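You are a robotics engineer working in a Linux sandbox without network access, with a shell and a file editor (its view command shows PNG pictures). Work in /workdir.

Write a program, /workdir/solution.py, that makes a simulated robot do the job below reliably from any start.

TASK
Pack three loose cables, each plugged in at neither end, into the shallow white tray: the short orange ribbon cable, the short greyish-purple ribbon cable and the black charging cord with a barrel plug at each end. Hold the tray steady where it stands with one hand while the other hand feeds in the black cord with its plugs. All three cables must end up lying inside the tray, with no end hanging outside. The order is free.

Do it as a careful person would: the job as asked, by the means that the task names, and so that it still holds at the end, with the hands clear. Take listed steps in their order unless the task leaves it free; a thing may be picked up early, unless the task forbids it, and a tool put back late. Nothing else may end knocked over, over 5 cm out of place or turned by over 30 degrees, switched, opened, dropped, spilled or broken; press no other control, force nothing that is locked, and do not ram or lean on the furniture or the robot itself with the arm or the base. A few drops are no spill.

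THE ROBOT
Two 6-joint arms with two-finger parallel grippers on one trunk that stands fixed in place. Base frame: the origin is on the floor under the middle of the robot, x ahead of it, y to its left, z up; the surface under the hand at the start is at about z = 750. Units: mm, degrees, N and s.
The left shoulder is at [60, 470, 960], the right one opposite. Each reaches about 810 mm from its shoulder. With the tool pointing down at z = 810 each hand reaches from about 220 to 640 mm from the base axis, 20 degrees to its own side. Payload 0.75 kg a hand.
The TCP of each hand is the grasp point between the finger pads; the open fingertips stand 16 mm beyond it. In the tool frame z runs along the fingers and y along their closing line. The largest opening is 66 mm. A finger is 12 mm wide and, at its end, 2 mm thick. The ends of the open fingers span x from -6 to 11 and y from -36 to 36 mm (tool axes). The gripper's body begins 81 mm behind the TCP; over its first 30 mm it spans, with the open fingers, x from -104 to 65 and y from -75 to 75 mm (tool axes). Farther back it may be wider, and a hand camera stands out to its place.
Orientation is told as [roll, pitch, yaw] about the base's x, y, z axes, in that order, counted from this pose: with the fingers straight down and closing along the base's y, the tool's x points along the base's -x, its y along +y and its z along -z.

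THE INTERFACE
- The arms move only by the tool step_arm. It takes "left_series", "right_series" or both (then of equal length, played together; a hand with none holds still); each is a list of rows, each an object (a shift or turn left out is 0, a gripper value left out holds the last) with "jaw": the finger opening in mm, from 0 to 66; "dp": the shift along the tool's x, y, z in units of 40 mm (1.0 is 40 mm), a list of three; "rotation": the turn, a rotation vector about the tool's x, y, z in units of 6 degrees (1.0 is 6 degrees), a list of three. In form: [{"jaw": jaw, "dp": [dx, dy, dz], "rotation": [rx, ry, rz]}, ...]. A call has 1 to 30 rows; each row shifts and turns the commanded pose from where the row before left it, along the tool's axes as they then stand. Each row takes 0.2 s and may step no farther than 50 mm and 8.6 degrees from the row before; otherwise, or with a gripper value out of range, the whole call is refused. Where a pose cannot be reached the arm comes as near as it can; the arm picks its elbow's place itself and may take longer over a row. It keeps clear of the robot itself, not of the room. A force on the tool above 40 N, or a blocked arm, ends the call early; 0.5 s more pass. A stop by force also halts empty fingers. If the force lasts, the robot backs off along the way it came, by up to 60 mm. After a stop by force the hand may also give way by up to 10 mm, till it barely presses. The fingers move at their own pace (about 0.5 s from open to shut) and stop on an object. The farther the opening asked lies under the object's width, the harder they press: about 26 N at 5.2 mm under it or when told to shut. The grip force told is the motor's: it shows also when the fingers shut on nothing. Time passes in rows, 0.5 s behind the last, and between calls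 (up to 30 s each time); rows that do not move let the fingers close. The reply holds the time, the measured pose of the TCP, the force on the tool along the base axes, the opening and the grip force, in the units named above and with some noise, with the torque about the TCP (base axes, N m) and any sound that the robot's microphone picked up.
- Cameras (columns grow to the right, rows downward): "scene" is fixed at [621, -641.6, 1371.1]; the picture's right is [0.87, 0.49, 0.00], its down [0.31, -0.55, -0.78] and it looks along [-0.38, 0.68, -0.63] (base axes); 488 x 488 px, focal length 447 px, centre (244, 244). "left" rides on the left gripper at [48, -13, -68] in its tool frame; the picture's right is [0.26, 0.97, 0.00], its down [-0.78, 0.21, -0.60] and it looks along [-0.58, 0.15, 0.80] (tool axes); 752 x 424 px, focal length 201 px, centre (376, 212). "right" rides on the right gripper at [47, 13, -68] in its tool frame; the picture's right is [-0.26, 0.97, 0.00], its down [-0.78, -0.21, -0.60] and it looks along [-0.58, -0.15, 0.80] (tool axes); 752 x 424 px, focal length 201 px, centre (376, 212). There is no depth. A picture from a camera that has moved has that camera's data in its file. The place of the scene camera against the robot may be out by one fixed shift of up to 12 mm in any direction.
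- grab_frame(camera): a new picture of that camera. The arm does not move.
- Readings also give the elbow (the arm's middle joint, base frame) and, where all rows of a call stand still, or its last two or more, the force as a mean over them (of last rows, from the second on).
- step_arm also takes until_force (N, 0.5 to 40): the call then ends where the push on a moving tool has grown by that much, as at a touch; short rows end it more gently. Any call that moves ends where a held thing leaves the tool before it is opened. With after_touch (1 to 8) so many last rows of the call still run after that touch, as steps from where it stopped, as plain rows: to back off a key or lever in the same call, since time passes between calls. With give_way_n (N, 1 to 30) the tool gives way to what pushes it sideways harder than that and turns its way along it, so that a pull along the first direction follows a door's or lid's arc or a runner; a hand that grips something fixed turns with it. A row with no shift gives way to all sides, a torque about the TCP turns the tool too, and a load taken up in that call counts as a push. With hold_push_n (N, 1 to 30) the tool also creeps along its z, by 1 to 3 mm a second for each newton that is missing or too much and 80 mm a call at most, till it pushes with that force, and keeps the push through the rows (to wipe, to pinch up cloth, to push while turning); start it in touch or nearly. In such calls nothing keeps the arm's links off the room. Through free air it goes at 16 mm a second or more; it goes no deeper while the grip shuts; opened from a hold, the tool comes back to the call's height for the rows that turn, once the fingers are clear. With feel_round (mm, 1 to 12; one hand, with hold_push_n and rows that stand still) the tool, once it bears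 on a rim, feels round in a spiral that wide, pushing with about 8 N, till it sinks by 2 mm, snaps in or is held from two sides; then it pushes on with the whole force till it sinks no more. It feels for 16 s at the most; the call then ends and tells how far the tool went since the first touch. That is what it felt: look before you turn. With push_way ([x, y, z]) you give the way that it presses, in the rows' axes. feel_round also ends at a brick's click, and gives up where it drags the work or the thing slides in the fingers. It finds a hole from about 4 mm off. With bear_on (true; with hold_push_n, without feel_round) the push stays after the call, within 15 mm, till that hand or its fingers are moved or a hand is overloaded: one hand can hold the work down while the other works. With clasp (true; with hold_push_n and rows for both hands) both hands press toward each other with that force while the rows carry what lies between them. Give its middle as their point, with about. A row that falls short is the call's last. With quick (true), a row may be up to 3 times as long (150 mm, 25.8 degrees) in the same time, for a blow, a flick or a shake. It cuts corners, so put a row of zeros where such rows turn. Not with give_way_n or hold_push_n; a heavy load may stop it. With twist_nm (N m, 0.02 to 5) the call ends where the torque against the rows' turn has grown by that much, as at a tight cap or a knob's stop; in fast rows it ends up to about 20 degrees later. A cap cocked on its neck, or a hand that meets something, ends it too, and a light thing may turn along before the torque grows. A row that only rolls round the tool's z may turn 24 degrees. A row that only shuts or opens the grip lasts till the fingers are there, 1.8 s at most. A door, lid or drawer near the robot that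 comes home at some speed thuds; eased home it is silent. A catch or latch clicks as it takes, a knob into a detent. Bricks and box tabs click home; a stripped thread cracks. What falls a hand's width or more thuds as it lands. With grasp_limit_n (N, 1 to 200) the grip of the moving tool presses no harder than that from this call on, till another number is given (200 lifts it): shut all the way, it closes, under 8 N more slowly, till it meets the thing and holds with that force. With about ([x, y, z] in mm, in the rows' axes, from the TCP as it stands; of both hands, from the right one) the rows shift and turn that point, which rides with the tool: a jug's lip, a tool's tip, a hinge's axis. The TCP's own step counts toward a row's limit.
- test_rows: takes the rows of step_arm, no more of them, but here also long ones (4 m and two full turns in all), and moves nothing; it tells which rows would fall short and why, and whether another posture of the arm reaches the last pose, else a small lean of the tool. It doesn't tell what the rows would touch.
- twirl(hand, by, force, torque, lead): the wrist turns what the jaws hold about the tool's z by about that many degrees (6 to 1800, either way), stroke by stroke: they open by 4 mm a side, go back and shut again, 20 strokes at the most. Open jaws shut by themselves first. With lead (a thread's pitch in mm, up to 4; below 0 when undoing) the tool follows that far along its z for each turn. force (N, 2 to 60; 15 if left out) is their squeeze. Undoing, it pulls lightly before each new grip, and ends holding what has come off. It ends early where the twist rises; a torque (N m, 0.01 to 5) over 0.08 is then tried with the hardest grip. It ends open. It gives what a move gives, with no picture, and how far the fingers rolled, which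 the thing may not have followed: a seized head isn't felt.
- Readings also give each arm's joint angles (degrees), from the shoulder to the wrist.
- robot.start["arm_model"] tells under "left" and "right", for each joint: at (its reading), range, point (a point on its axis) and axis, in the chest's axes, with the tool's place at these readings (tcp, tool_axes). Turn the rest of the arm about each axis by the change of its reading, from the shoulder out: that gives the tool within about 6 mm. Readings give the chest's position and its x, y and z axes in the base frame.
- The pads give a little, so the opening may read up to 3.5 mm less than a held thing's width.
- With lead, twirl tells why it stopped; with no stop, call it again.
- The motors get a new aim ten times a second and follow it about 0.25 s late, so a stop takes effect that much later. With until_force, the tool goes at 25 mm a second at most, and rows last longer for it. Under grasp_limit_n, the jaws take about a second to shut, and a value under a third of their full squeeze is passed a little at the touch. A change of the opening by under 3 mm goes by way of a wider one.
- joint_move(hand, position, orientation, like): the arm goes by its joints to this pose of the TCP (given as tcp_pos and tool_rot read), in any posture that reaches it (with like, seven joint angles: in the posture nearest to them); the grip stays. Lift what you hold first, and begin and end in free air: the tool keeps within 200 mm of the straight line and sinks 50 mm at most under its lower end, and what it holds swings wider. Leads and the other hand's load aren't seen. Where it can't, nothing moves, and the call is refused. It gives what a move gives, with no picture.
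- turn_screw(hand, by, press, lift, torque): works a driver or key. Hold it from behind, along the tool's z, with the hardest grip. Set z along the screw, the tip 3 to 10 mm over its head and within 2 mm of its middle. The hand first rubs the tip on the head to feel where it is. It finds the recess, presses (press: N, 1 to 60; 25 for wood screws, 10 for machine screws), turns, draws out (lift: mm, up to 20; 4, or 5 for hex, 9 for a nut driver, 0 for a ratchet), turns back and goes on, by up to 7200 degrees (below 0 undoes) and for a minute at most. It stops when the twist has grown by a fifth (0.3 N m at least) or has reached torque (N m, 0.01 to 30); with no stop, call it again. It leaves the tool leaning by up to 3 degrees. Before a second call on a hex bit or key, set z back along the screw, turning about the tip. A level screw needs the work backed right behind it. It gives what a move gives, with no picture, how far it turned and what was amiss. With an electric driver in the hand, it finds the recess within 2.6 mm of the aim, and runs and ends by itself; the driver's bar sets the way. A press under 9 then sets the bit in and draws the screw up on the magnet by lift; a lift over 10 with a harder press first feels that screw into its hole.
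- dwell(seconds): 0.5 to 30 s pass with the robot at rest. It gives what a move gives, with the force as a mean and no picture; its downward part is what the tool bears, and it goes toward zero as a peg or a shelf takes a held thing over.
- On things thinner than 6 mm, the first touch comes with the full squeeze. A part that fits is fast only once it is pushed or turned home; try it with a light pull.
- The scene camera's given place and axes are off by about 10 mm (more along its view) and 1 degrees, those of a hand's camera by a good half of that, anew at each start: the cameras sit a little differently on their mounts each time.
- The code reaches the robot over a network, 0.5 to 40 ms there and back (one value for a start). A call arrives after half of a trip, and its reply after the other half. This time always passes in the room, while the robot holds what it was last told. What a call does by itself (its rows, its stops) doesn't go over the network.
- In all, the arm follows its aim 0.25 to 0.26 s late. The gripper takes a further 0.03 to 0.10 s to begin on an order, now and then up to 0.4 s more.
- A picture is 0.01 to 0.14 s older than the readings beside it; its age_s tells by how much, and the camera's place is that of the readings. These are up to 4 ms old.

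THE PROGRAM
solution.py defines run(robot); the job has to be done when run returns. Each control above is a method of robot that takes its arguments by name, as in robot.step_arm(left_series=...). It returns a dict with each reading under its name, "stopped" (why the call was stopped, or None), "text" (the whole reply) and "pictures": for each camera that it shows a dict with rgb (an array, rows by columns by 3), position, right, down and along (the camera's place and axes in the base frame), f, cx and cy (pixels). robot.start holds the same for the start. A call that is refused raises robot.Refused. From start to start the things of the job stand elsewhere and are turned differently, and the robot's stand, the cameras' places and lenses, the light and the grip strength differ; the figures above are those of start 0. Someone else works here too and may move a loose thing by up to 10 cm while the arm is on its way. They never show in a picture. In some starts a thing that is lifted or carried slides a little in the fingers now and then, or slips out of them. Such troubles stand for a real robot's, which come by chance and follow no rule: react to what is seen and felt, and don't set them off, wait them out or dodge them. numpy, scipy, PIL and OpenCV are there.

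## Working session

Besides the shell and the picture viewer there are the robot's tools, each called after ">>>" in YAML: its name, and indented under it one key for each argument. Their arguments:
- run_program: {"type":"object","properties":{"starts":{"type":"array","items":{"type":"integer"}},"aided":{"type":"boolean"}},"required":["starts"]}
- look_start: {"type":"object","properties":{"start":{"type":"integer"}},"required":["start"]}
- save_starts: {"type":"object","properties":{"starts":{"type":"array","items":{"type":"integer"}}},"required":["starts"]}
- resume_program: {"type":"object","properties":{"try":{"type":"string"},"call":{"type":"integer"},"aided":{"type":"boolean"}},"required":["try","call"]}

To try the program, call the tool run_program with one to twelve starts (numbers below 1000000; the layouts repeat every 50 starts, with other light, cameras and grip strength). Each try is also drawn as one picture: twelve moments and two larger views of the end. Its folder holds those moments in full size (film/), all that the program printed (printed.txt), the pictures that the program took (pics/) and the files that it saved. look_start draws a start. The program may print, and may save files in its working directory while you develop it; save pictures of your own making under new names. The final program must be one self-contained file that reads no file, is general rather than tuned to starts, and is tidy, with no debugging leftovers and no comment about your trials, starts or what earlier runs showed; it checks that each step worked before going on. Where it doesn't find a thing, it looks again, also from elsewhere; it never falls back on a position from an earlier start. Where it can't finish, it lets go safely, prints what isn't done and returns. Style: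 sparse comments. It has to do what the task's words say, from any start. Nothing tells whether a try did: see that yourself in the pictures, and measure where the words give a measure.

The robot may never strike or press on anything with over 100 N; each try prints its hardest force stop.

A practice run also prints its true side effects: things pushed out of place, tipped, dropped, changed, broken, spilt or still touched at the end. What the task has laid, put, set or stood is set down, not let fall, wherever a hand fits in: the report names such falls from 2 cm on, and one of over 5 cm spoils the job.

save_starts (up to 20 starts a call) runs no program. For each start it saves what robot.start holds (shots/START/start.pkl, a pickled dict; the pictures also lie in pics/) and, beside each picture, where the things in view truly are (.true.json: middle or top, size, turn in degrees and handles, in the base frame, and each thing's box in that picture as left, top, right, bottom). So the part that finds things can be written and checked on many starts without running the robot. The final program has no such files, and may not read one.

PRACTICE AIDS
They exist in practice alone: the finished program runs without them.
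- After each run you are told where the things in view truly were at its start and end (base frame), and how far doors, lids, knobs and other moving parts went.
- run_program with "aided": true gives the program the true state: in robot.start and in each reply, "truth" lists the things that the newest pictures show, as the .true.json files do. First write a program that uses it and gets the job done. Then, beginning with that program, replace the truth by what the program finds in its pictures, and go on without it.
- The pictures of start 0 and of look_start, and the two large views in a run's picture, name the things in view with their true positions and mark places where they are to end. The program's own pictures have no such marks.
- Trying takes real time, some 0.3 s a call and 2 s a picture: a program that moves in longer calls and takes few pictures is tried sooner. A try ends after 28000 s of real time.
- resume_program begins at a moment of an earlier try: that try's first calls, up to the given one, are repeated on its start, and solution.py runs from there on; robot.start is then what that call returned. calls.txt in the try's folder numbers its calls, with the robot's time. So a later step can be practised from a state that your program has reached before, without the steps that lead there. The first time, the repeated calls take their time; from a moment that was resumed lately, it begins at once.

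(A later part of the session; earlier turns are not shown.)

```bash
cd /workdir; for d in runs/015_*; do echo $d; cat $d/log.txt | cut -c1-200; done
```

```text
runs/015_start1
1 31s stow purple l cost 0.0 [371.3 444.2 750. ] [302.6 197.8] yaw -140 -30 [0. 0.] [0. 0.]
10 46s Setback: the fingers shut on nothing
27 78s stow purple l cost 0.0 [390.2 440.7 750. ] [316.5 177. ] yaw 110 -30 [0. 0.] [0. 0.]
51 129s untangle orange l cost 0.1 [357.1  13.9 751.1] [357.1  13.9] yaw -163 +0 [0. 0.] [0. 0.]
64 149s untangle black  r cost 1.0 [ 265.9 -122.2  750. ] [ 320. -500.] yaw -37 -45 [  7. -14.] [0. 0.]
101 225s stow orange l cost 0.0 [328.7  19.6 750. ] [278.1 257.6] yaw 67 -120 [0. 0.] [0. 0.]
123 268s fetch black  l cost 2.7 [ 322.2 -103.3  750. ] [330.  721.7] yaw 46 +44 [ 0. 21.] [0. 0.]
158 354s hold [270.3 156.6 774.9] w 0.0 lean 54
158 354s wind_in black  l cost 6.8 [368.7 319.7 750. ] [293.6 233.6] yaw -70 +213 [0. 7.] [ 0. 14.]
183 409s m06 black  48..105/106 e184 tray [282.3 218.6] 105
183 409s wind_in black  l cost 0.6 [299.4 477.  750. ] [264.  206.3] yaw 230 +254 [0. 0.] [7. 7.]
190 427s TEXT clock: 426.7
left_tcp_pos: [292.8, 477.3, 766.3]
left_tool_rot: [-0.6, -0.8, -129.7]
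left_force: [1.3, -2.4, 1.5]
left_mean force: [-1.65, 2.14, 22.29]
left_torque: [0.03, 0.17, -0.06]
left_gripper_width: 11.7
left_grip_force: 0.0
left_joint angles: [-1.9, 11.6, 0.0, 145.3, 0.4, 24.1, -132.1]
left_elbow: [177.4, 474.2, 1243.9]
right_tcp_pos: [270.6, 148.0, 783.1]
right_tool_rot: [-3.4, -55.0, 108.
190 427s Setback: stopped in row 1 (left hand): the force on the tool passed its limit at 40 N (the readings are from after the stop); the commanded pose is now the measured one
203 458s m07 black  0..58/108 e185 tray [282.6 218.6] 105
203 458s wind_in black  l cost 1.2 [302.  478.3 750. ] [267.  202.2] yaw 230 +266 [0. 0.] [ 7. 14.]
227 524s m08 black  66..78/97 e7 tray [285.3 219.1] 104
227 524s tuck_in black  l cost 0.8 [229.2 286.9 773. ] [252.8 255.2] yaw 19 +0 [7. 0.] [7. 0.]
250 575s m09 no stray tray [284.6 219.1] 104
262 610s m10 no stray tray [283.9 217.8] 105
262 610s All three cables lie in the tray.
runs/015_start19
1 29s stow purple l cost 0.0 [420.1 449.8 750. ] [425.3 258.1] yaw 7 +30 [0. 0.] [0. 0.]
12 43s Setback: the fingers shut on nothing
30 79s stow purple l cost 0.0 [428.5 438.  750. ] [362.  247.4] yaw -87 -30 [0. 0.] [0. 0.]
40 95s Setback: the fingers shut on nothing
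57 127s stow purple l cost 0.0 [401.6 438.4 750. ] [359.1 239.9] yaw -63 +0 [0. 0.] [0. 0.]
69 150s Setback: the fingers shut on nothing
87 185s stow purple l cost 0.0 [393.9 454.2 750. ] [339.2 255.5] yaw -163 +30 [0. 0.] [0. 0.]
98 206s Setback: the fingers shut on nothing
115 239s stow purple l cost 0.0 [413.5 433.7 751.2] [361.9 247.6] yaw 47 +0 [0. 0.] [0. 0.]
125 254s Setback: the fingers shut on nothing
142 285s stow purple l cost 0.0 [383.9 443.6 750. ] [405.  248.6] yaw 50 +0 [0. 0.] [0. 0.]
152 303s Setback: the fingers shut on nothing
170 339s stow purple l cost 0.0 [405.3 456.8 750. ] [419.9 243.2] yaw -147 +0 [0. 0.] [0. 0.]
182 356s Setback: the fingers shut on nothing
200 391s stow purple l cost 0.0 [402.1 423.9 750. ] [411.7 220.7] yaw -167 +0 [0. 0.] [0. 0.]
210 407s Setback: the fingers shut on nothing
228 442s Setback: the purple ribbon is not in the tray
228 442s untangle orange l cost 0.0 [404.1  58.4 750. ] [404.1  58.4] yaw -116 +0 [0. 0.] [0. 0.]
237 455s Setback: the fingers shut on nothing
267 524s untangle orange l cost 0.1 [431.4  37.3 754.5] [431.4  37.3] yaw 320 +0 [-7.  7.] [-7.  7.]
277 540s Setback: the fingers shut on nothing
299 589s m10 NOT WHOLE black  432
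318 648s untangle orange l cost 0.1 [424.9  44.6 750. ] [424.9  44.6] yaw -15 +0 [-7.  0.] [-7.  0.]
328 667s untangle black  r cost 2.1 [ 257.1 -185.1  750. ] [ 270.  -503.7] yaw 69 +23 [14.  7.] [7. 0.]
356 719s m13 NOT WHOLE black  384
375 762s stow orange l cost 0.6 [437.8  24.1 752.5] [379.6 249.2] yaw -67 +0 [-7.  7.] [0. 0.]
386 781s Setback: the fingers shut on nothing
404 825s stow orange l cost 0.9 [440.2  13.8 750. ] [376.8 241.8] yaw 90 +0 [ 0. 21.] [0. 7.]
413 838s Setback: the fingers shut on nothing
432 882s stow orange l cost 0.3 [426.1  48.3 750. ] [354.9 275.3] yaw -66 +30 [0. 7.] [0. 0.]
442 900s Setback: the fingers shut on nothing
460 939s stow orange l cost 0.4 [442.1  32.  753.2] [427.4 240.2] yaw -57 +0 [-7.  7.] [-7.  7.]
470 958s Setback: the fingers shut on nothing
488 996s stow orange l cost 0.6 [448.2  24.3 752.5] [434.8 237.5] yaw -60 +0 [-7. 14.] [-7.  7.]
499 1016s Setback: the fingers shut on nothing
516 1054s Setback: the orange ribbon is not in the tray
516 1054s fetch black  l cost 12.4 [ 386.5 -139.1  750. ] [330.  759.4] yaw 196 +74 [-21.  28.] [0. 0.]
527 1083s Setback: the fingers shut on nothing
551 1146s fetch black  l cost 12.7 [ 385.2 -141.   750. ] [330. 759.] yaw 198 +72 [-21.  28.] [0. 0.]
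561 1166s Setback: the fingers shut on nothing
586 1224s fetch black  l cost 14.7 [ 391.  -147.5  750. ] [330. 759.] yaw 192 +78 [-28.  28.] [0. 0.]
596 1246s Setback: the fingers shut on nothing
621 1305s fetch black  l cost 17.2 [ 395. -154.  750.] [330. 759.] yaw 182 +88 [-21.  35.] [0. 0.]
631 1327s Setback: the fingers shut on nothing
655 1391s fetch black  l cost 18.7 [ 393.4 -162.4  750. ] [330.  759.4] yaw 176 +94 [-28.  35.] [0. 0.]
667 1415s Setback: the fingers shut on nothing
691 1473s fetch black  l cost 23.2 [ 398.5 -169.   750. ] [330.  759.1] yaw 178 +92 [-28.  35.] [0. 0.]
700 1498s TEXT clock: 1498.0
left_tcp_pos: [361.0, -71.1, 786.9]
left_tool_rot: [-4.4, -25.6, -62.4]
left_force: [-7.1, 12.4, 4.7]
left_torque: [0.3, 0.11, -0.07]
left_gripper_width: 0.0
left_grip_force: 25.6
left_joint angles: [59.0, 50.1, 0.0, 67.7, 9.7, 37.3, -10.8]
left_elbow: [201.2, 241.4, 1107.1]
right_tcp_pos: [338.0, -280.4, 947.7]
right_tool_rot: [1.9, 0.1, 16.8]
right_force: [1.8, 0.2, 0.9]
right_torq
700 1498s Setback: stopped in row 30 (left hand): the held thing left the tool; the commanded pose is now the measured one
724 1569s fetch black  l cost 4.1 [395.4 -88.  750. ] [330. 759.] yaw 312 -42 [-14.  21.] [0. 0.]
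763 1646s Setback: the right hand has missed the rim
784 1692s hold [328.2 222.4 776.8] w 0.1 lean 55
784 1692s wind_in black  l cost 5.5 [296.8 344.4 750. ] [404.3 261.8] yaw 71 -283 [0. 0.] [  0. -14.]
811 1754s m28 black  0..61/106 e209 tray [394.2 244.3] 164
811 1754s wind_in black  l cost 1.7 [375.8 510.6 750. ] [399.9 218.9] yaw 110 -277 [0. 0.] [28.  7.]
835 1811s m29 no stray tray [393.9 243.6] 164
854 1866s m30 purple 0..38/39 e175 tray [390.6 238.6] 166
864 1902s hold [314.4 233.1 773.9] w 2.0 lean 56
864 1902s wind_in purple l cost 2.1 [408.7 415.3 750. ] [391.9 250.6] yaw 100 -286 [0. 0.] [21.  0.]
874 1919s TEXT clock: 1918.6
left_tcp_pos: [413.3, 413.3, 766.6]
left_tool_rot: [-1.6, 1.5, 103.2]
left_force: [1.3, -0.7, 4.9]
left_mean force: [-8.26, 1.09, 18.94]
left_torque: [0.02, 0.02, -0.05]
left_gripper_width: 0.3
left_grip_force: 31.0
left_joint angles: [8.7, 23.9, 0.0, 120.5, 1.5, 33.6, 110.7]
left_elbow: [232.4, 441.5, 1210.5]
right_tcp_pos: [320.9, 218.8, 786.9]
right_tool_rot: [2.7, -56.6, 72.6]
ri
874 1919s Setback: stopped in row 1 (left hand): the force on the tool passed its limit at 40 N (the readings are from after the stop); the commanded pose is now the measured one
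887 1944s m31 purple 0..38/39 e173 tray [389.3 240. ] 167
887 1944s wind_in purple l cost 2.1 [410.3 433.9 750. ] [387.  251.8] yaw 75 -244 [0. 0.] [21. 14.]
915 2011s m32 no stray tray [389.6 241.2] 167
928 2055s m33 no stray tray [389.  239.5] 168
928 2055s m34 NOT WHOLE orange None
934 2079s stow orange l cost 1.2 [452.2   8.5 752.4] [408.  251.7] yaw 87 +30 [ 0. 21.] [0. 7.]
944 2095s Setback: the fingers shut on nothing
962 2129s stow orange l cost 0.7 [454.7  32.4 750. ] [362.  229.3] yaw 117 -120 [-7. 14.] [0. 0.]
973 2156s Setback: the fingers shut on nothing
991 2192s stow orange l cost 0.8 [461.6  22.2 750.3] [362.3 229.1] yaw 113 -120 [-7. 14.] [0. 0.]
1002 2211s Setback: the fingers shut on nothing
1020 2250s stow orange l cost 1.3 [467.6   8.5 750.5] [376.  218.1] yaw 100 -90 [-7. 21.] [0. 0.]
1032 2277s Setback: the fingers shut on nothing
1050 2314s stow orange l cost 3.0 [469.3  -5.6 750. ] [360.5 221.5] yaw 67 -90 [ 0. 21.] [-7.  0.]
1064 2344s Setback: the fingers shut on nothing
1083 2384s stow orange l cost 1.4 [474.7  19.7 750. ] [410.8 227. ] yaw 97 -60 [-7. 21.] [0. 0.]
1093 2399s Setback: the fingers shut on nothing
1110 2430s stow orange l cost 1.6 [477.5   5.6 750.5] [417.7 257.9] yaw 273 +60 [-7. 21.] [-7.  7.]
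1123 2453s Setback: the fingers shut on nothing
1141 2491s stow orange l cost 2.6 [481.1  -4.6 750. ] [425.5 256.7] yaw -96 +60 [-7. 21.] [-7.  7.]
1153 2511s Setback: the fingers shut on nothing
1170 2545s Setback: the orange ribbon is not in the tray
1179 2566s m44 no stray tray [389.4 239.9] 167
1188 2595s m45 no stray tray [389.  239.8] 168
1188 2595s m46 NOT WHOLE orange None
1194 2618s stow orange l cost 1.1 [476.7  30.4 750. ] [385.5 224.2] yaw 300 -120 [-7. 14.] [0. 0.]
1205 2638s Setback: the fingers shut on nothing
1223 2681s stow orange l cost 1.6 [484.4  12.5 750. ] [387.5 232. ] yaw 107 -90 [-7. 21.] [0. 0.]
1232 2698s Setback: the fingers shut on nothing
1250 2736s stow orange l cost 2.3 [491.    2.4 750. ] [364.  237.1] yaw 97 -120 [-7. 28.] [0. 0.]
1262 2762s Setback: the fingers shut on nothing
1280 2794s stow orange l cost 1.4 [487.3  22.6 750. ] [396.8 238. ] yaw -60 -90 [-14.  14.] [0. 0.]
1293 2815s Setback: the fingers shut on nothing
1312 2859s stow orange l cost 3.1 [494.9  -7.3 750. ] [369.9 227.6] yaw 90 -90 [-7. 28.] [0. 0.]
1324 2879s Setback: the fingers shut on nothing
1342 2915s stow orange l cost 3.2 [489.5 -16.  750. ] [410.9 226.6] yaw -93 +60 [-7. 28.] [-7.  7.]
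1351 2930s TEXT clock: 2930.1
left_tcp_pos: [494.0, -10.6, 771.6]
left_tool_rot: [9.1, -30.1, -91.5]
left_force: [-1.7, 0.4, 1.0]
left_mean force: [-17.18, 17.54, 11.3]
left_torque: [0.09, 0.13, -0.19]
left_gripper_width: 3.7
left_grip_force: 0.1
left_joint angles: [43.2, 57.5, 0.0, 57.8, 24.4, 39.7, -61.3]
left_elbow: [267.7, 276.0, 1070.1]
right_tcp_pos: [336.8, -281.4, 951.9]
right_tool_rot: [2.3, 0.5, 17.4]
r
1351 2930s Setback: stopped in row 1 (left hand): the force on the tool passed its limit at 40 N (the readings are from after the stop); the commanded pose is now the measured one
1370 2969s stow orange l cost 2.2 [496.3  16.7 750. ] [393.5 222.4] yaw 90 -60 [-7. 21.] [0. 0.]
1385 2996s Setback: the fingers shut on nothing
1402 3030s stow orange l cost 1.2 [487.9  35.  750. ] [406.5 243.9] yaw -57 -60 [-14.  14.] [0. 7.]
1440 3102s m56 no stray tray [384.2 243.1] 168
1449 3141s m57 no stray tray [384.2 242.8] 168
1449 3141s All three cables lie in the tray.
runs/015_start2
1 29s stow purple l cost 0.0 [488.1 370.4 750. ] [358.1 143.1] yaw 47 +0 [0. 0.] [0. 0.]
12 44s Setback: the fingers shut on nothing
31 86s m00 NOT WHOLE purple None
40 109s m01 NOT WHOLE purple None
50 137s m02 NOT WHOLE purple None
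59 168s m03 NOT WHOLE purple None
68 205s m04 NOT WHOLE purple None
78 243s m05 NOT WHOLE purple None
87 293s m06 NOT WHOLE purple None
87 293s Setback: the purple ribbon is not in sight
87 293s stow orange l cost 2.3 [432.9 -11.7 750. ] [384.2 118.4] yaw -137 +60 [-7.  7.] [0. 7.]
113 381s fetch black  r cost 2.5 [ 574.2 -162.   752.1] [400.   0.] yaw 99 -142 [-7. -7.] [-7. -7.]
125 397s Setback: the fingers shut on nothing
147 454s fetch black  r cost 0.4 [ 436.2 -334.1  750. ] [400.   0.] yaw -64 +161 [0. 0.] [ 0. -7.]
177 526s fetch black  l cost 2.8 [404.1  -6.3 750. ] [360.  645.7] yaw 95 -5 [-7. 14.] [0. 0.]
205 595s m10 NOT WHOLE black  368
216 620s m11 NOT WHOLE black  372
227 647s m12 NOT WHOLE black  368
237 671s m13 NOT WHOLE black  368
250 717s m14 NOT WHOLE black  368
264 772s m15 NOT WHOLE black  368
274 829s m16 NOT WHOLE black  372
284 884s m17 NOT WHOLE black  372
293 932s m18 NOT WHOLE black  368
303 988s m19 NOT WHOLE black  364
312 1041s m20 NOT WHOLE black  368
312 1041s Setback: the black cord is not in sight
320 1089s m21 no stray tray [366.5 140.7] 162
320 1089s m22 NOT WHOLE black  None
320 1089s m23 NOT WHOLE purple None
330 1121s m24 NOT WHOLE black  None
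344 1160s m25 NOT WHOLE black  80
354 1196s m26 NOT WHOLE black  None
364 1237s m27 NOT WHOLE black  None
373 1275s m28 NOT WHOLE black  444
387 1326s m29 NOT WHOLE black  368
398 1375s m30 NOT WHOLE black  368
409 1435s m31 NOT WHOLE black  372
419 1494s m32 NOT WHOLE black  368
419 1494s Setback: the black cord is not in sight
425 1534s m33 NOT WHOLE purple None
435 1561s m34 NOT WHOLE purple None
444 1588s m35 NOT WHOLE purple None
454 1625s m36 NOT WHOLE purple None
463 1659s m37 NOT WHOLE purple None
473 1707s m38 NOT WHOLE purple None
483 1760s m39 NOT WHOLE purple 48
491 1807s m40 NOT WHOLE purple 52
497 1846s m41 NOT WHOLE purple 52
497 1846s Setback: the purple ribbon is not in sight
497 1846s stow purple l cost 0.0 [459.  384.4 750. ] [320.8 155.4] yaw -77 -30 [0. 0.] [0. 0.]
499 1880s Setback: something has been moved
514 1915s m42 NOT WHOLE purple None
523 1937s m43 NOT WHOLE purple None
533 1969s m44 NOT WHOLE purple None
543 2006s m45 NOT WHOLE purple None
552 2039s m46 NOT WHOLE purple None
562 2083s m47 NOT WHOLE purple None
571 2129s m48 NOT WHOLE purple 44
577 2168s m49 NOT WHOLE purple 48
583 2207s m50 NOT WHOLE purple 44
583 2207s Setback: the purple ribbon is not in sight
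583 2207s fetch black  l cost 2.8 [404.1  -6.3 750. ] [360.  645.7] yaw 95 -5 [-7. 14.] [0. 0.]
586 2245s Setback: something has been moved
604 2282s m51 NOT WHOLE black  None
617 2312s m52 NOT WHOLE black  None
627 2349s m53 NOT WHOLE black  None
637 2387s m54 NOT WHOLE black  None
646 2423s m55 NOT WHOLE black  388
657 2473s m56 NOT WHOLE black  372
670 2532s m57 NOT WHOLE black  368
680 2593s m58 NOT WHOLE black  368
689 2648s m59 NOT WHOLE black  372
689 2648s Setback: the black cord is not in sight
698 2699s m60 no stray tray [366.3 140.5] 162
698 2699s m61 NOT WHOLE black  None
698 2699s m62 NOT WHOLE purple None
708 2729s m63 NOT WHOLE black  None
720 2753s m64 NOT WHOLE black  80
730 2785s m65 NOT WHOLE black  52
740 2824s m66 NOT WHOLE black  52
749 2861s m67 NOT WHOLE black  392
761 2914s m68 NOT WHOLE black  372
772 2970s m69 NOT WHOLE black  368
782 3030s m70 NOT WHOLE black  372
791 3082s m71 NOT WHOLE black  372
791 3082s Setback: the black cord is not in sight
797 3124s m72 NOT WHOLE purple None
806 3146s m73 NOT WHOLE purple None
816 3179s m74 NOT WHOLE purple None
826 3216s m75 NOT WHOLE purple None
835 3256s m76 NOT WHOLE purple None
845 3300s m77 NOT WHOLE purple None
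855 3353s m78 NOT WHOLE purple 44
861 3389s m79 NOT WHOLE purple 48
867 3429s m80 NOT WHOLE purple 52
867 3429s Setback: the purple ribbon is not in sight
867 3429s stow purple l cost 0.0 [459.  384.4 750. ] [320.7 155.2] yaw -77 -30 [0. 0.] [0. 0.]
869 3463s Setback: something has been moved
884 3493s m81 NOT WHOLE purple None
893 3515s m82 NOT WHOLE purple None
903 3546s m83 NOT WHOLE purple None
914 3581s m84 NOT WHOLE purple None
923 3617s m85 NOT WHOLE purple None
933 3655s m86 NOT WHOLE purple None
942 3702s m87 NOT WHOLE purple 44
948 3746s m88 NOT WHOLE purple 44
954 3788s m89 NOT WHOLE purple 48
954 3788s Setback: the purple ribbon is not in sight
954 3788s fetch black  l cost 2.8 [404.1  -6.3 750. ] [360.  645.6] yaw 95 -5 [-7. 14.] [0. 0.]
957 3825s Setback: something has been moved
976 3869s m90 NOT WHOLE black  None
988 3894s m91 NOT WHOLE black  None
999 3930s m92 NOT WHOLE black  None
1009 3970s m93 NOT WHOLE black  None
1018 4006s m94 NOT WHOLE black  296
1028 4037s m95 NOT WHOLE black  368
1039 4079s m96 NOT WHOLE black  372
1049 4130s m97 NOT WHOLE black  372
1059 4190s m98 NOT WHOLE black  372
1059 4190s Setback: the black cord is not in sight
1067 4237s m99 no stray tray [366.3 140.6] 162
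1067 4237s m100 NOT WHOLE black  None
1067 4237s m101 NOT WHOLE purple None
1077 4268s m102 NOT WHOLE black  None
1089 4292s m103 NOT WHOLE black  68
1098 4321s m104 NOT WHOLE black  None
1108 4360s m105 NOT WHOLE black  52
1117 4394s m106 NOT WHOLE black  428
1128 4434s m107 NOT WHOLE black  368
1139 4484s m108 NOT WHOLE black  368
1149 4538s m109 NOT WHOLE black  368
1159 4598s m110 NOT WHOLE black  372
1159 4598s Setback: the black cord is not in sight
1165 4640s m111 NOT WHOLE purple None
1174 4660s m112 NOT WHOLE purple None
1183 4685s m113 NOT WHOLE purple None
1192 4713s m114 NOT WHOLE purple None
1202 4747s m115 NOT WHOLE purple None
1212 4792s m116 NOT WHOLE purple None
1222 4841s m117 NOT WHOLE purple 48
1230 4886s m118 NOT WHOLE purple 48
1238 4932s m119 NOT WHOLE purple 48
1238 4932s Setback: the purple ribbon is not in sight
1238 4932s stow purple l cost 0.0 [459.  384.4 750. ] [320.7 155.4] yaw -77 -30 [0. 0.] [0. 0.]
1240 4965s Setback: something has been moved
1257 5006s m120 NOT WHOLE purple None
1266 5025s m121 NOT WHOLE purple None
1275 5054s m122 NOT WHOLE purple None
1285 5089s m123 NOT WHOLE purple None
1294 5121s m124 NOT WHOLE purple None
1304 5155s m125 NOT WHOLE purple None
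1313 5194s m126 NOT WHOLE purple 44
1319 5231s m127 NOT WHOLE purple 48
1325 5267s m128 NOT WHOLE purple 48
1325 5267s Setback: the purple ribbon is not in sight
1325 5267s fetch black  l cost 2.8 [404.1  -6.3 750. ] [360. 646.] yaw 95 -5 [-7. 14.] [0. 0.]
1328 5305s Setback: something has been moved
1346 5343s m129 NOT WHOLE black  None
1359 5371s m130 NOT WHOLE black  None
1369 5403s m131 NOT WHOLE black  None
1378 5438s m132 NOT WHOLE black  None
1387 5473s m133 NOT WHOLE black  432
1400 5518s m134 NOT WHOLE black  372
1413 5567s m135 NOT WHOLE black  372
1423 5621s m136 NOT WHOLE black  368
1432 5677s m137 NOT WHOLE black  372
1432 5677s Setback: the black cord is not in sight
1441 5729s m138 no stray tray [366.3 140.5] 162
1441 5729s m139 NOT WHOLE black  None
1441 5729s m140 NOT WHOLE purple None
1451 5760s m141 NOT WHOLE black  None
1465 5797s m142 NOT WHOLE black  None
1475 5836s m143 NOT WHOLE black  None
1485 5874s m144 NOT WHOLE black  None
1494 5908s m145 NOT WHOLE black  372
1507 5951s m146 NOT WHOLE black  372
1517 5997s m147 NOT WHOLE black  368
1527 6049s m148 NOT WHOLE black  368
1536 6099s m149 NOT WHOLE black  368
1536 6099s Setback: the black cord is not in sight
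1542 6141s m150 NOT WHOLE purple None
1552 6170s m151 NOT WHOLE purple None
1561 6197s m152 NOT WHOLE purple None
1571 6230s m153 NOT WHOLE purple None
1580 6263s m154 NOT WHOLE purple None
1590 6299s m155 NOT WHOLE purple None
1599 6338s m156 NOT WHOLE purple 44
1605 6382s m157 NOT WHOLE purple 52
1611 6424s m158 NOT WHOLE purple 48
1611 6424s Setback: the purple ribbon is not in sight
1611 6424s Not wholly in the tray: the black cord, the purple ribbon
runs/015_start7
0 0s m00 NOT WHOLE orange 68
8 49s stow purple l cost 0.2 [386.9 334.8 750. ] [269.9 152.6] yaw 97 +0 [0. 0.] [7. 0.]
20 66s Setback: the fingers shut on nothing
38 100s stow purple l cost 0.1 [373.9 317.4 750. ] [256.5 140.3] yaw 353 +0 [0. 0.] [7. 0.]
63 148s untangle orange l cost 0.8 [354.7 -55.1 752.3] [354.7 -55.1] yaw -116 +0 [ 0. 14.] [ 0. 14.]
73 163s untangle black  r cost 3.6 [427.2 -95.  750. ] [ 370.  -583.5] yaw -65 -32 [ 21. -35.] [0. 0.]
104 220s m04 NOT WHOLE black  448
123 274s stow orange l cost 1.1 [365.1 -55.3 750. ] [279.  176.9] yaw 100 +0 [-7. 14.] [0. 7.]
133 290s Setback: the fingers shut on nothing
155 346s stow orange l cost 0.9 [362.2 -46.4 750. ] [279.5 177. ] yaw 100 +0 [-7. 14.] [0. 7.]
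162 358s TEXT clock: 358.4
left_tcp_pos: [367.5, -42.9, 766.6]
left_tool_rot: [-2.5, 17.0, 106.6]
left_force: [3.3, -5.7, 1.1]
left_mean force: [-12.68, 19.99, 12.54]
left_torque: [-0.02, 0.06, -0.05]
left_gripper_width: 3.2
left_grip_force: 0.8
left_joint angles: [58.4, 52.2, 0.0, 65.4, 2.8, 45.2, 163.6]
left_elbow: [201.7, 235.8, 1096.8]
right_tcp_pos: [343.2, -271.3, 943.7]
right_tool_rot: [3.0, -2.6, 19.0]

162 358s Setback: stopped in row 1 (left hand): the force on the tool passed its limit at 40 N (the readings are from after the stop); the commanded pose is now the measured one
182 406s stow orange l cost 1.1 [404.1 -38.8 751.2] [315.2 197.3] yaw 294 +30 [-7. 21.] [-7.  7.]
194 422s Setback: the fingers shut on nothing
214 470s stow orange l cost 0.7 [362.3 -33.7 750. ] [279.2 176.3] yaw 80 +30 [ 0. 14.] [0. 7.]
226 487s Setback: the fingers shut on nothing
246 535s stow orange l cost 0.7 [378.4 -18.7 750. ] [282.  193.8] yaw 73 -30 [ 0. 14.] [0. 0.]
259 552s Setback: the fingers shut on nothing
279 598s stow orange l cost 0.4 [378.   -2.8 752.5] [307.8 194.1] yaw -90 -90 [0. 7.] [0. 0.]
291 614s Setback: the fingers shut on nothing
312 671s stow orange l cost 0.4 [383.4   7.1 750. ] [305.3 202.7] yaw 70 -60 [0. 7.] [0. 0.]
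321 685s TEXT clock: 684.8
left_tcp_pos: [391.9, 11.3, 766.3]
left_tool_rot: [-2.0, 8.3, 76.7]
left_force: [5.2, -6.6, -0.9]
left_mean force: [-5.94, 10.15, 12.19]
left_torque: [0.18, 0.03, -0.09]
left_gripper_width: 9.8
left_grip_force: 0.1
left_joint angles: [52.3, 52.2, 0.0, 64.1, 6.2, 57.0, 126.0]
left_elbow: [226.5, 250.0, 1096.9]
right_tcp_pos: [346.2, -270.7, 945.0]
right_tool_rot: [2.8, -2.7, 19.0]
righ
321 685s Setback: stopped in row 1 (left hand): the force on the tool passed its limit at 40 N (the readings are from after the stop); the commanded pose is now the measured one
341 728s Setback: the orange ribbon is not in the tray
342 734s fetch black  r cost 0.4 [ 323.2 -219.4  750. ] [400.   0.] yaw 20 +50 [0. 0.] [ 0. -7.]
372 796s fetch black  l cost 1.2 [390.6 -15.8 750. ] [300.  671.9] yaw 49 +41 [ 0. 14.] [0. 0.]
400 854s m15 NOT WHOLE black  432
422 912s hold [285.5 130.8 776.1] w 0.0 lean 54
422 912s wind_in black  l cost 19.0 [350.  273.4 750. ] [274.7 188.2] yaw -88 +270 [0. 7.] [ 7. 28.]
451 973s m17 black  0..67/106 e236 tray [276.3 166.6] 18
451 973s wind_in black  l cost 4.5 [290.3 461.8 750. ] [261.4 145.3] yaw 242 +263 [0. 0.] [ 7. 21.]
454 985s TEXT clock: 985.4
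left_tcp_pos: [290.3, 457.9, 766.9]
left_tool_rot: [2.9, -1.2, -109.9]
left_force: [-6.8, 1.6, 6.9]
left_torque: [0.18, -0.3, 0.05]
left_gripper_width: 20.0
left_grip_force: 2.4
left_joint angles: [1.2, 10.1, 0.0, 148.2, 6.1, 19.5, -114.4]
left_elbow: [172.0, 468.1, 1246.0]
right_tcp_pos: [303.5, 121.2, 782.5]
right_tool_rot: [-1.0, -54.1, 105.2]
right_force: [-3.4, -6.0, 1.1]
right_t
454 985s Setback: stopped in row 6 (left hand): the force on the tool passed its limit at 46 N (the readings are from after the stop); the commanded pose is now the measured one
467 1009s m18 black  0..66/104 e233 tray [278.6 167.3] 18
467 1009s wind_in black  l cost 5.9 [289.1 459.  750. ] [265.6 144.7] yaw 242 +268 [0. 0.] [ 7. 21.]
496 1083s m19 black  28..63/104 e55 tray [279.9 168.4] 18
496 1083s tuck_in black  l cost 3.4 [225.9 261.7 767.4] [262.1 162.6] yaw 168 +170 [7. 0.] [ 7. 14.]
523 1148s m20 no stray tray [279.6 168.1] 17
535 1184s m21 no stray tray [279.8 167.6] 17
535 1184s m22 NOT WHOLE orange None
542 1212s m23 NOT WHOLE orange None
553 1235s m24 NOT WHOLE orange None
564 1271s m25 NOT WHOLE orange None
573 1299s m26 NOT WHOLE orange None
583 1335s stow orange l cost 0.5 [264.8 386.  750. ] [295.6 197.6] yaw -73 -90 [7. 0.] [0. 0.]
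607 1395s stow orange l cost 0.0 [295.  202.2 773.2] [272.5 191.2] yaw -153 +150 [0. 0.] [0. 0.]
617 1412s Setback: the fingers shut on nothing
635 1452s stow orange l cost 0.0 [314.3 209.6 771.8] [323.9 157.5] yaw -160 +0 [0. 0.] [0. 0.]
645 1469s Setback: the fingers shut on nothing
663 1504s stow orange l cost 0.2 [324.9 214.4 770. ] [257.1 186.3] yaw -160 +150 [0. 0.] [7. 0.]
672 1520s Setback: the fingers shut on nothing
691 1556s stow orange l cost 0.7 [304.2 211.6 765.4] [271.9 190.7] yaw -147 +150 [0. 0.] [0. 0.]
700 1572s Setback: the fingers shut on nothing
720 1614s stow orange l cost 1.6 [327.  223.2 768.2] [272.5 190.7] yaw -153 +120 [0. 0.] [0. 0.]
729 1630s Setback: the fingers shut on nothing
748 1666s stow orange l cost 3.5 [344.9 234.1 765. ] [332.8 160.2] yaw 57 +0 [28. 14.] [7. 7.]
761 1686s Setback: the fingers shut on nothing
780 1720s stow orange l cost 1.0 [334.4 228.8 770.9] [327.7 159.7] yaw 47 +0 [7. 7.] [7. 7.]
791 1740s Setback: the fingers shut on nothing
811 1776s Setback: the orange ribbon is not in the tray
825 1816s m36 black  77..93/94 e18 tray [284.3 162.2] 19
833 1841s hold [339.5 141.6 775. ] w 0.0 lean 54
833 1841s tuck_in black  l cost 1.1 [263.8 146.7 785. ] [263.8 146.7] yaw -112 +0 [ 7. 21.] [ 7. 21.]
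858 1892s m37 black  79..98/99 e8 tray [285.1 161.1] 19
858 1892s tuck_in black  l cost 1.3 [244.6 130.2 776.5] [247.8 131.3] yaw -153 +0 [0. 7.] [ 0. 14.]
882 1943s m38 black  91..101/102 e2 tray [285.4 163.7] 17
882 1943s tuck_in black  l cost 0.2 [271.7 169.7 770.5] [271.7 169.7] yaw 105 +0 [0. 0.] [0. 0.]
905 1991s m39 black  0..11/12 e77 tray [286.3 161.8] 17
905 1991s wind_in black  l cost 0.7 [344.8 301.2 753.6] [276.3 155.1] yaw 245 +239 [0. 0.] [ 0. 14.]
914 2010s Setback: the fingers shut on nothing
925 2027s m40 black  0..33/63 e9 tray [284.9 162.3] 17
925 2027s Setback: there is no way to take hold of the black cord
933 2051s m41 black  0..13/14 e54 tray [285.5 162.6] 18
933 2051s wind_in black  l cost 1.7 [348.9 282.6 750.9] [276.5 154.7] yaw 196 +295 [0. 0.] [ 7. 14.]
958 2117s m42 no stray tray [287.4 161.9] 18
970 2150s m43 black  0..22/23 e96 tray [286.2 160.1] 17
976 2168s hold [296.3 125.3 773.5] w 0.0 lean 54
976 2168s wind_in black  l cost 2.5 [450.2 188.1 755.5] [278.  168.9] yaw 270 +133 [0. 7.] [14. 21.]
978 2172s Setback: something has been moved
986 2187s m44 no stray tray [287.4 161.4] 17
997 2218s m45 no stray tray [286.6 157.6] 18
997 2218s m46 NOT WHOLE orange None
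1006 2247s m47 NOT WHOLE orange None
1017 2272s m48 NOT WHOLE orange 72
1025 2293s stow orange l cost 0.0 [313.3 476.4 752. ] [304.5 180.2] yaw 53 -90 [0. 0.] [0. 0.]
1037 2316s Setback: the fingers shut on nothing
1057 2360s stow orange l cost 0.2 [310.4 465.1 766. ] [255.9 172.9] yaw -117 -30 [0. 0.] [0. 0.]
1067 2378s Setback: the fingers shut on nothing
1087 2418s stow orange l cost 0.2 [301.1 455.8 767.3] [255.7 172.9] yaw -113 -30 [0. 0.] [0. 0.]
1099 2437s Setback: the fingers shut on nothing
1119 2478s stow orange l cost 0.8 [279.6 431.8 761.3] [235.5 158.2] yaw -103 -30 [0. 0.] [14.  0.]
1131 2497s Setback: the fingers shut on nothing
1150 2532s stow orange l cost 0.2 [286.2 472.4 765.8] [263.  175.3] yaw 70 -30 [0. 0.] [0. 0.]
1162 2550s Setback: the fingers shut on nothing
1184 2599s stow orange l cost 0.6 [278.1 457.1 767.7] [250.2 162.9] yaw -103 -30 [0. 0.] [7. 0.]
1196 2622s Setback: the fingers shut on nothing
1216 2667s stow orange l cost 0.4 [271.9 465.2 766.5] [255.1 173.4] yaw -113 -30 [7. 7.] [7. 7.]
1228 2684s Setback: the fingers shut on nothing
1248 2728s stow orange l cost 0.8 [265.8 453.7 767.9] [241.9 160.8] yaw 77 -30 [7. 7.] [14.  7.]
1258 2745s Setback: the fingers shut on nothing
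1278 2786s Setback: the orange ribbon is not in the tray
1299 2847s m58 orange 0..36/37 e297 tray [285.9 157.8] 18
1306 2879s hold [297.4 122.6 773.4] w 0.0 lean 54
1306 2879s wind_in orange l cost 5.0 [278.4 512.2 763. ] [280.9 146.9] yaw 246 +269 [0. 0.] [ 7. 28.]
1317 2894s Setback: the fingers shut on nothing
1331 2920s m59 orange 0..37/38 e298 tray [288.8 158.9] 17
1331 2920s wind_in orange l cost 6.0 [278.8 514.9 762.4] [284.6 147.7] yaw 238 +282 [0. 0.] [ 7. 28.]
1341 2941s Setback: the fingers shut on nothing
1355 2967s m60 orange 0..37/38 e299 tray [287.3 158.8] 17
1355 2967s wind_in orange l cost 6.0 [278.4 515.7 762.8] [283.5 147.4] yaw 231 +291 [0. 0.] [ 7. 28.]
1367 2992s Setback: the fingers shut on nothing
1381 3017s m61 orange 0..37/38 e299 tray [288.6 158.6] 18
1393 3050s m62 no stray tray [284.5 154.4] 18
1393 3050s m63 NOT WHOLE orange None
1401 3080s Not wholly in the tray: the orange ribbon
```

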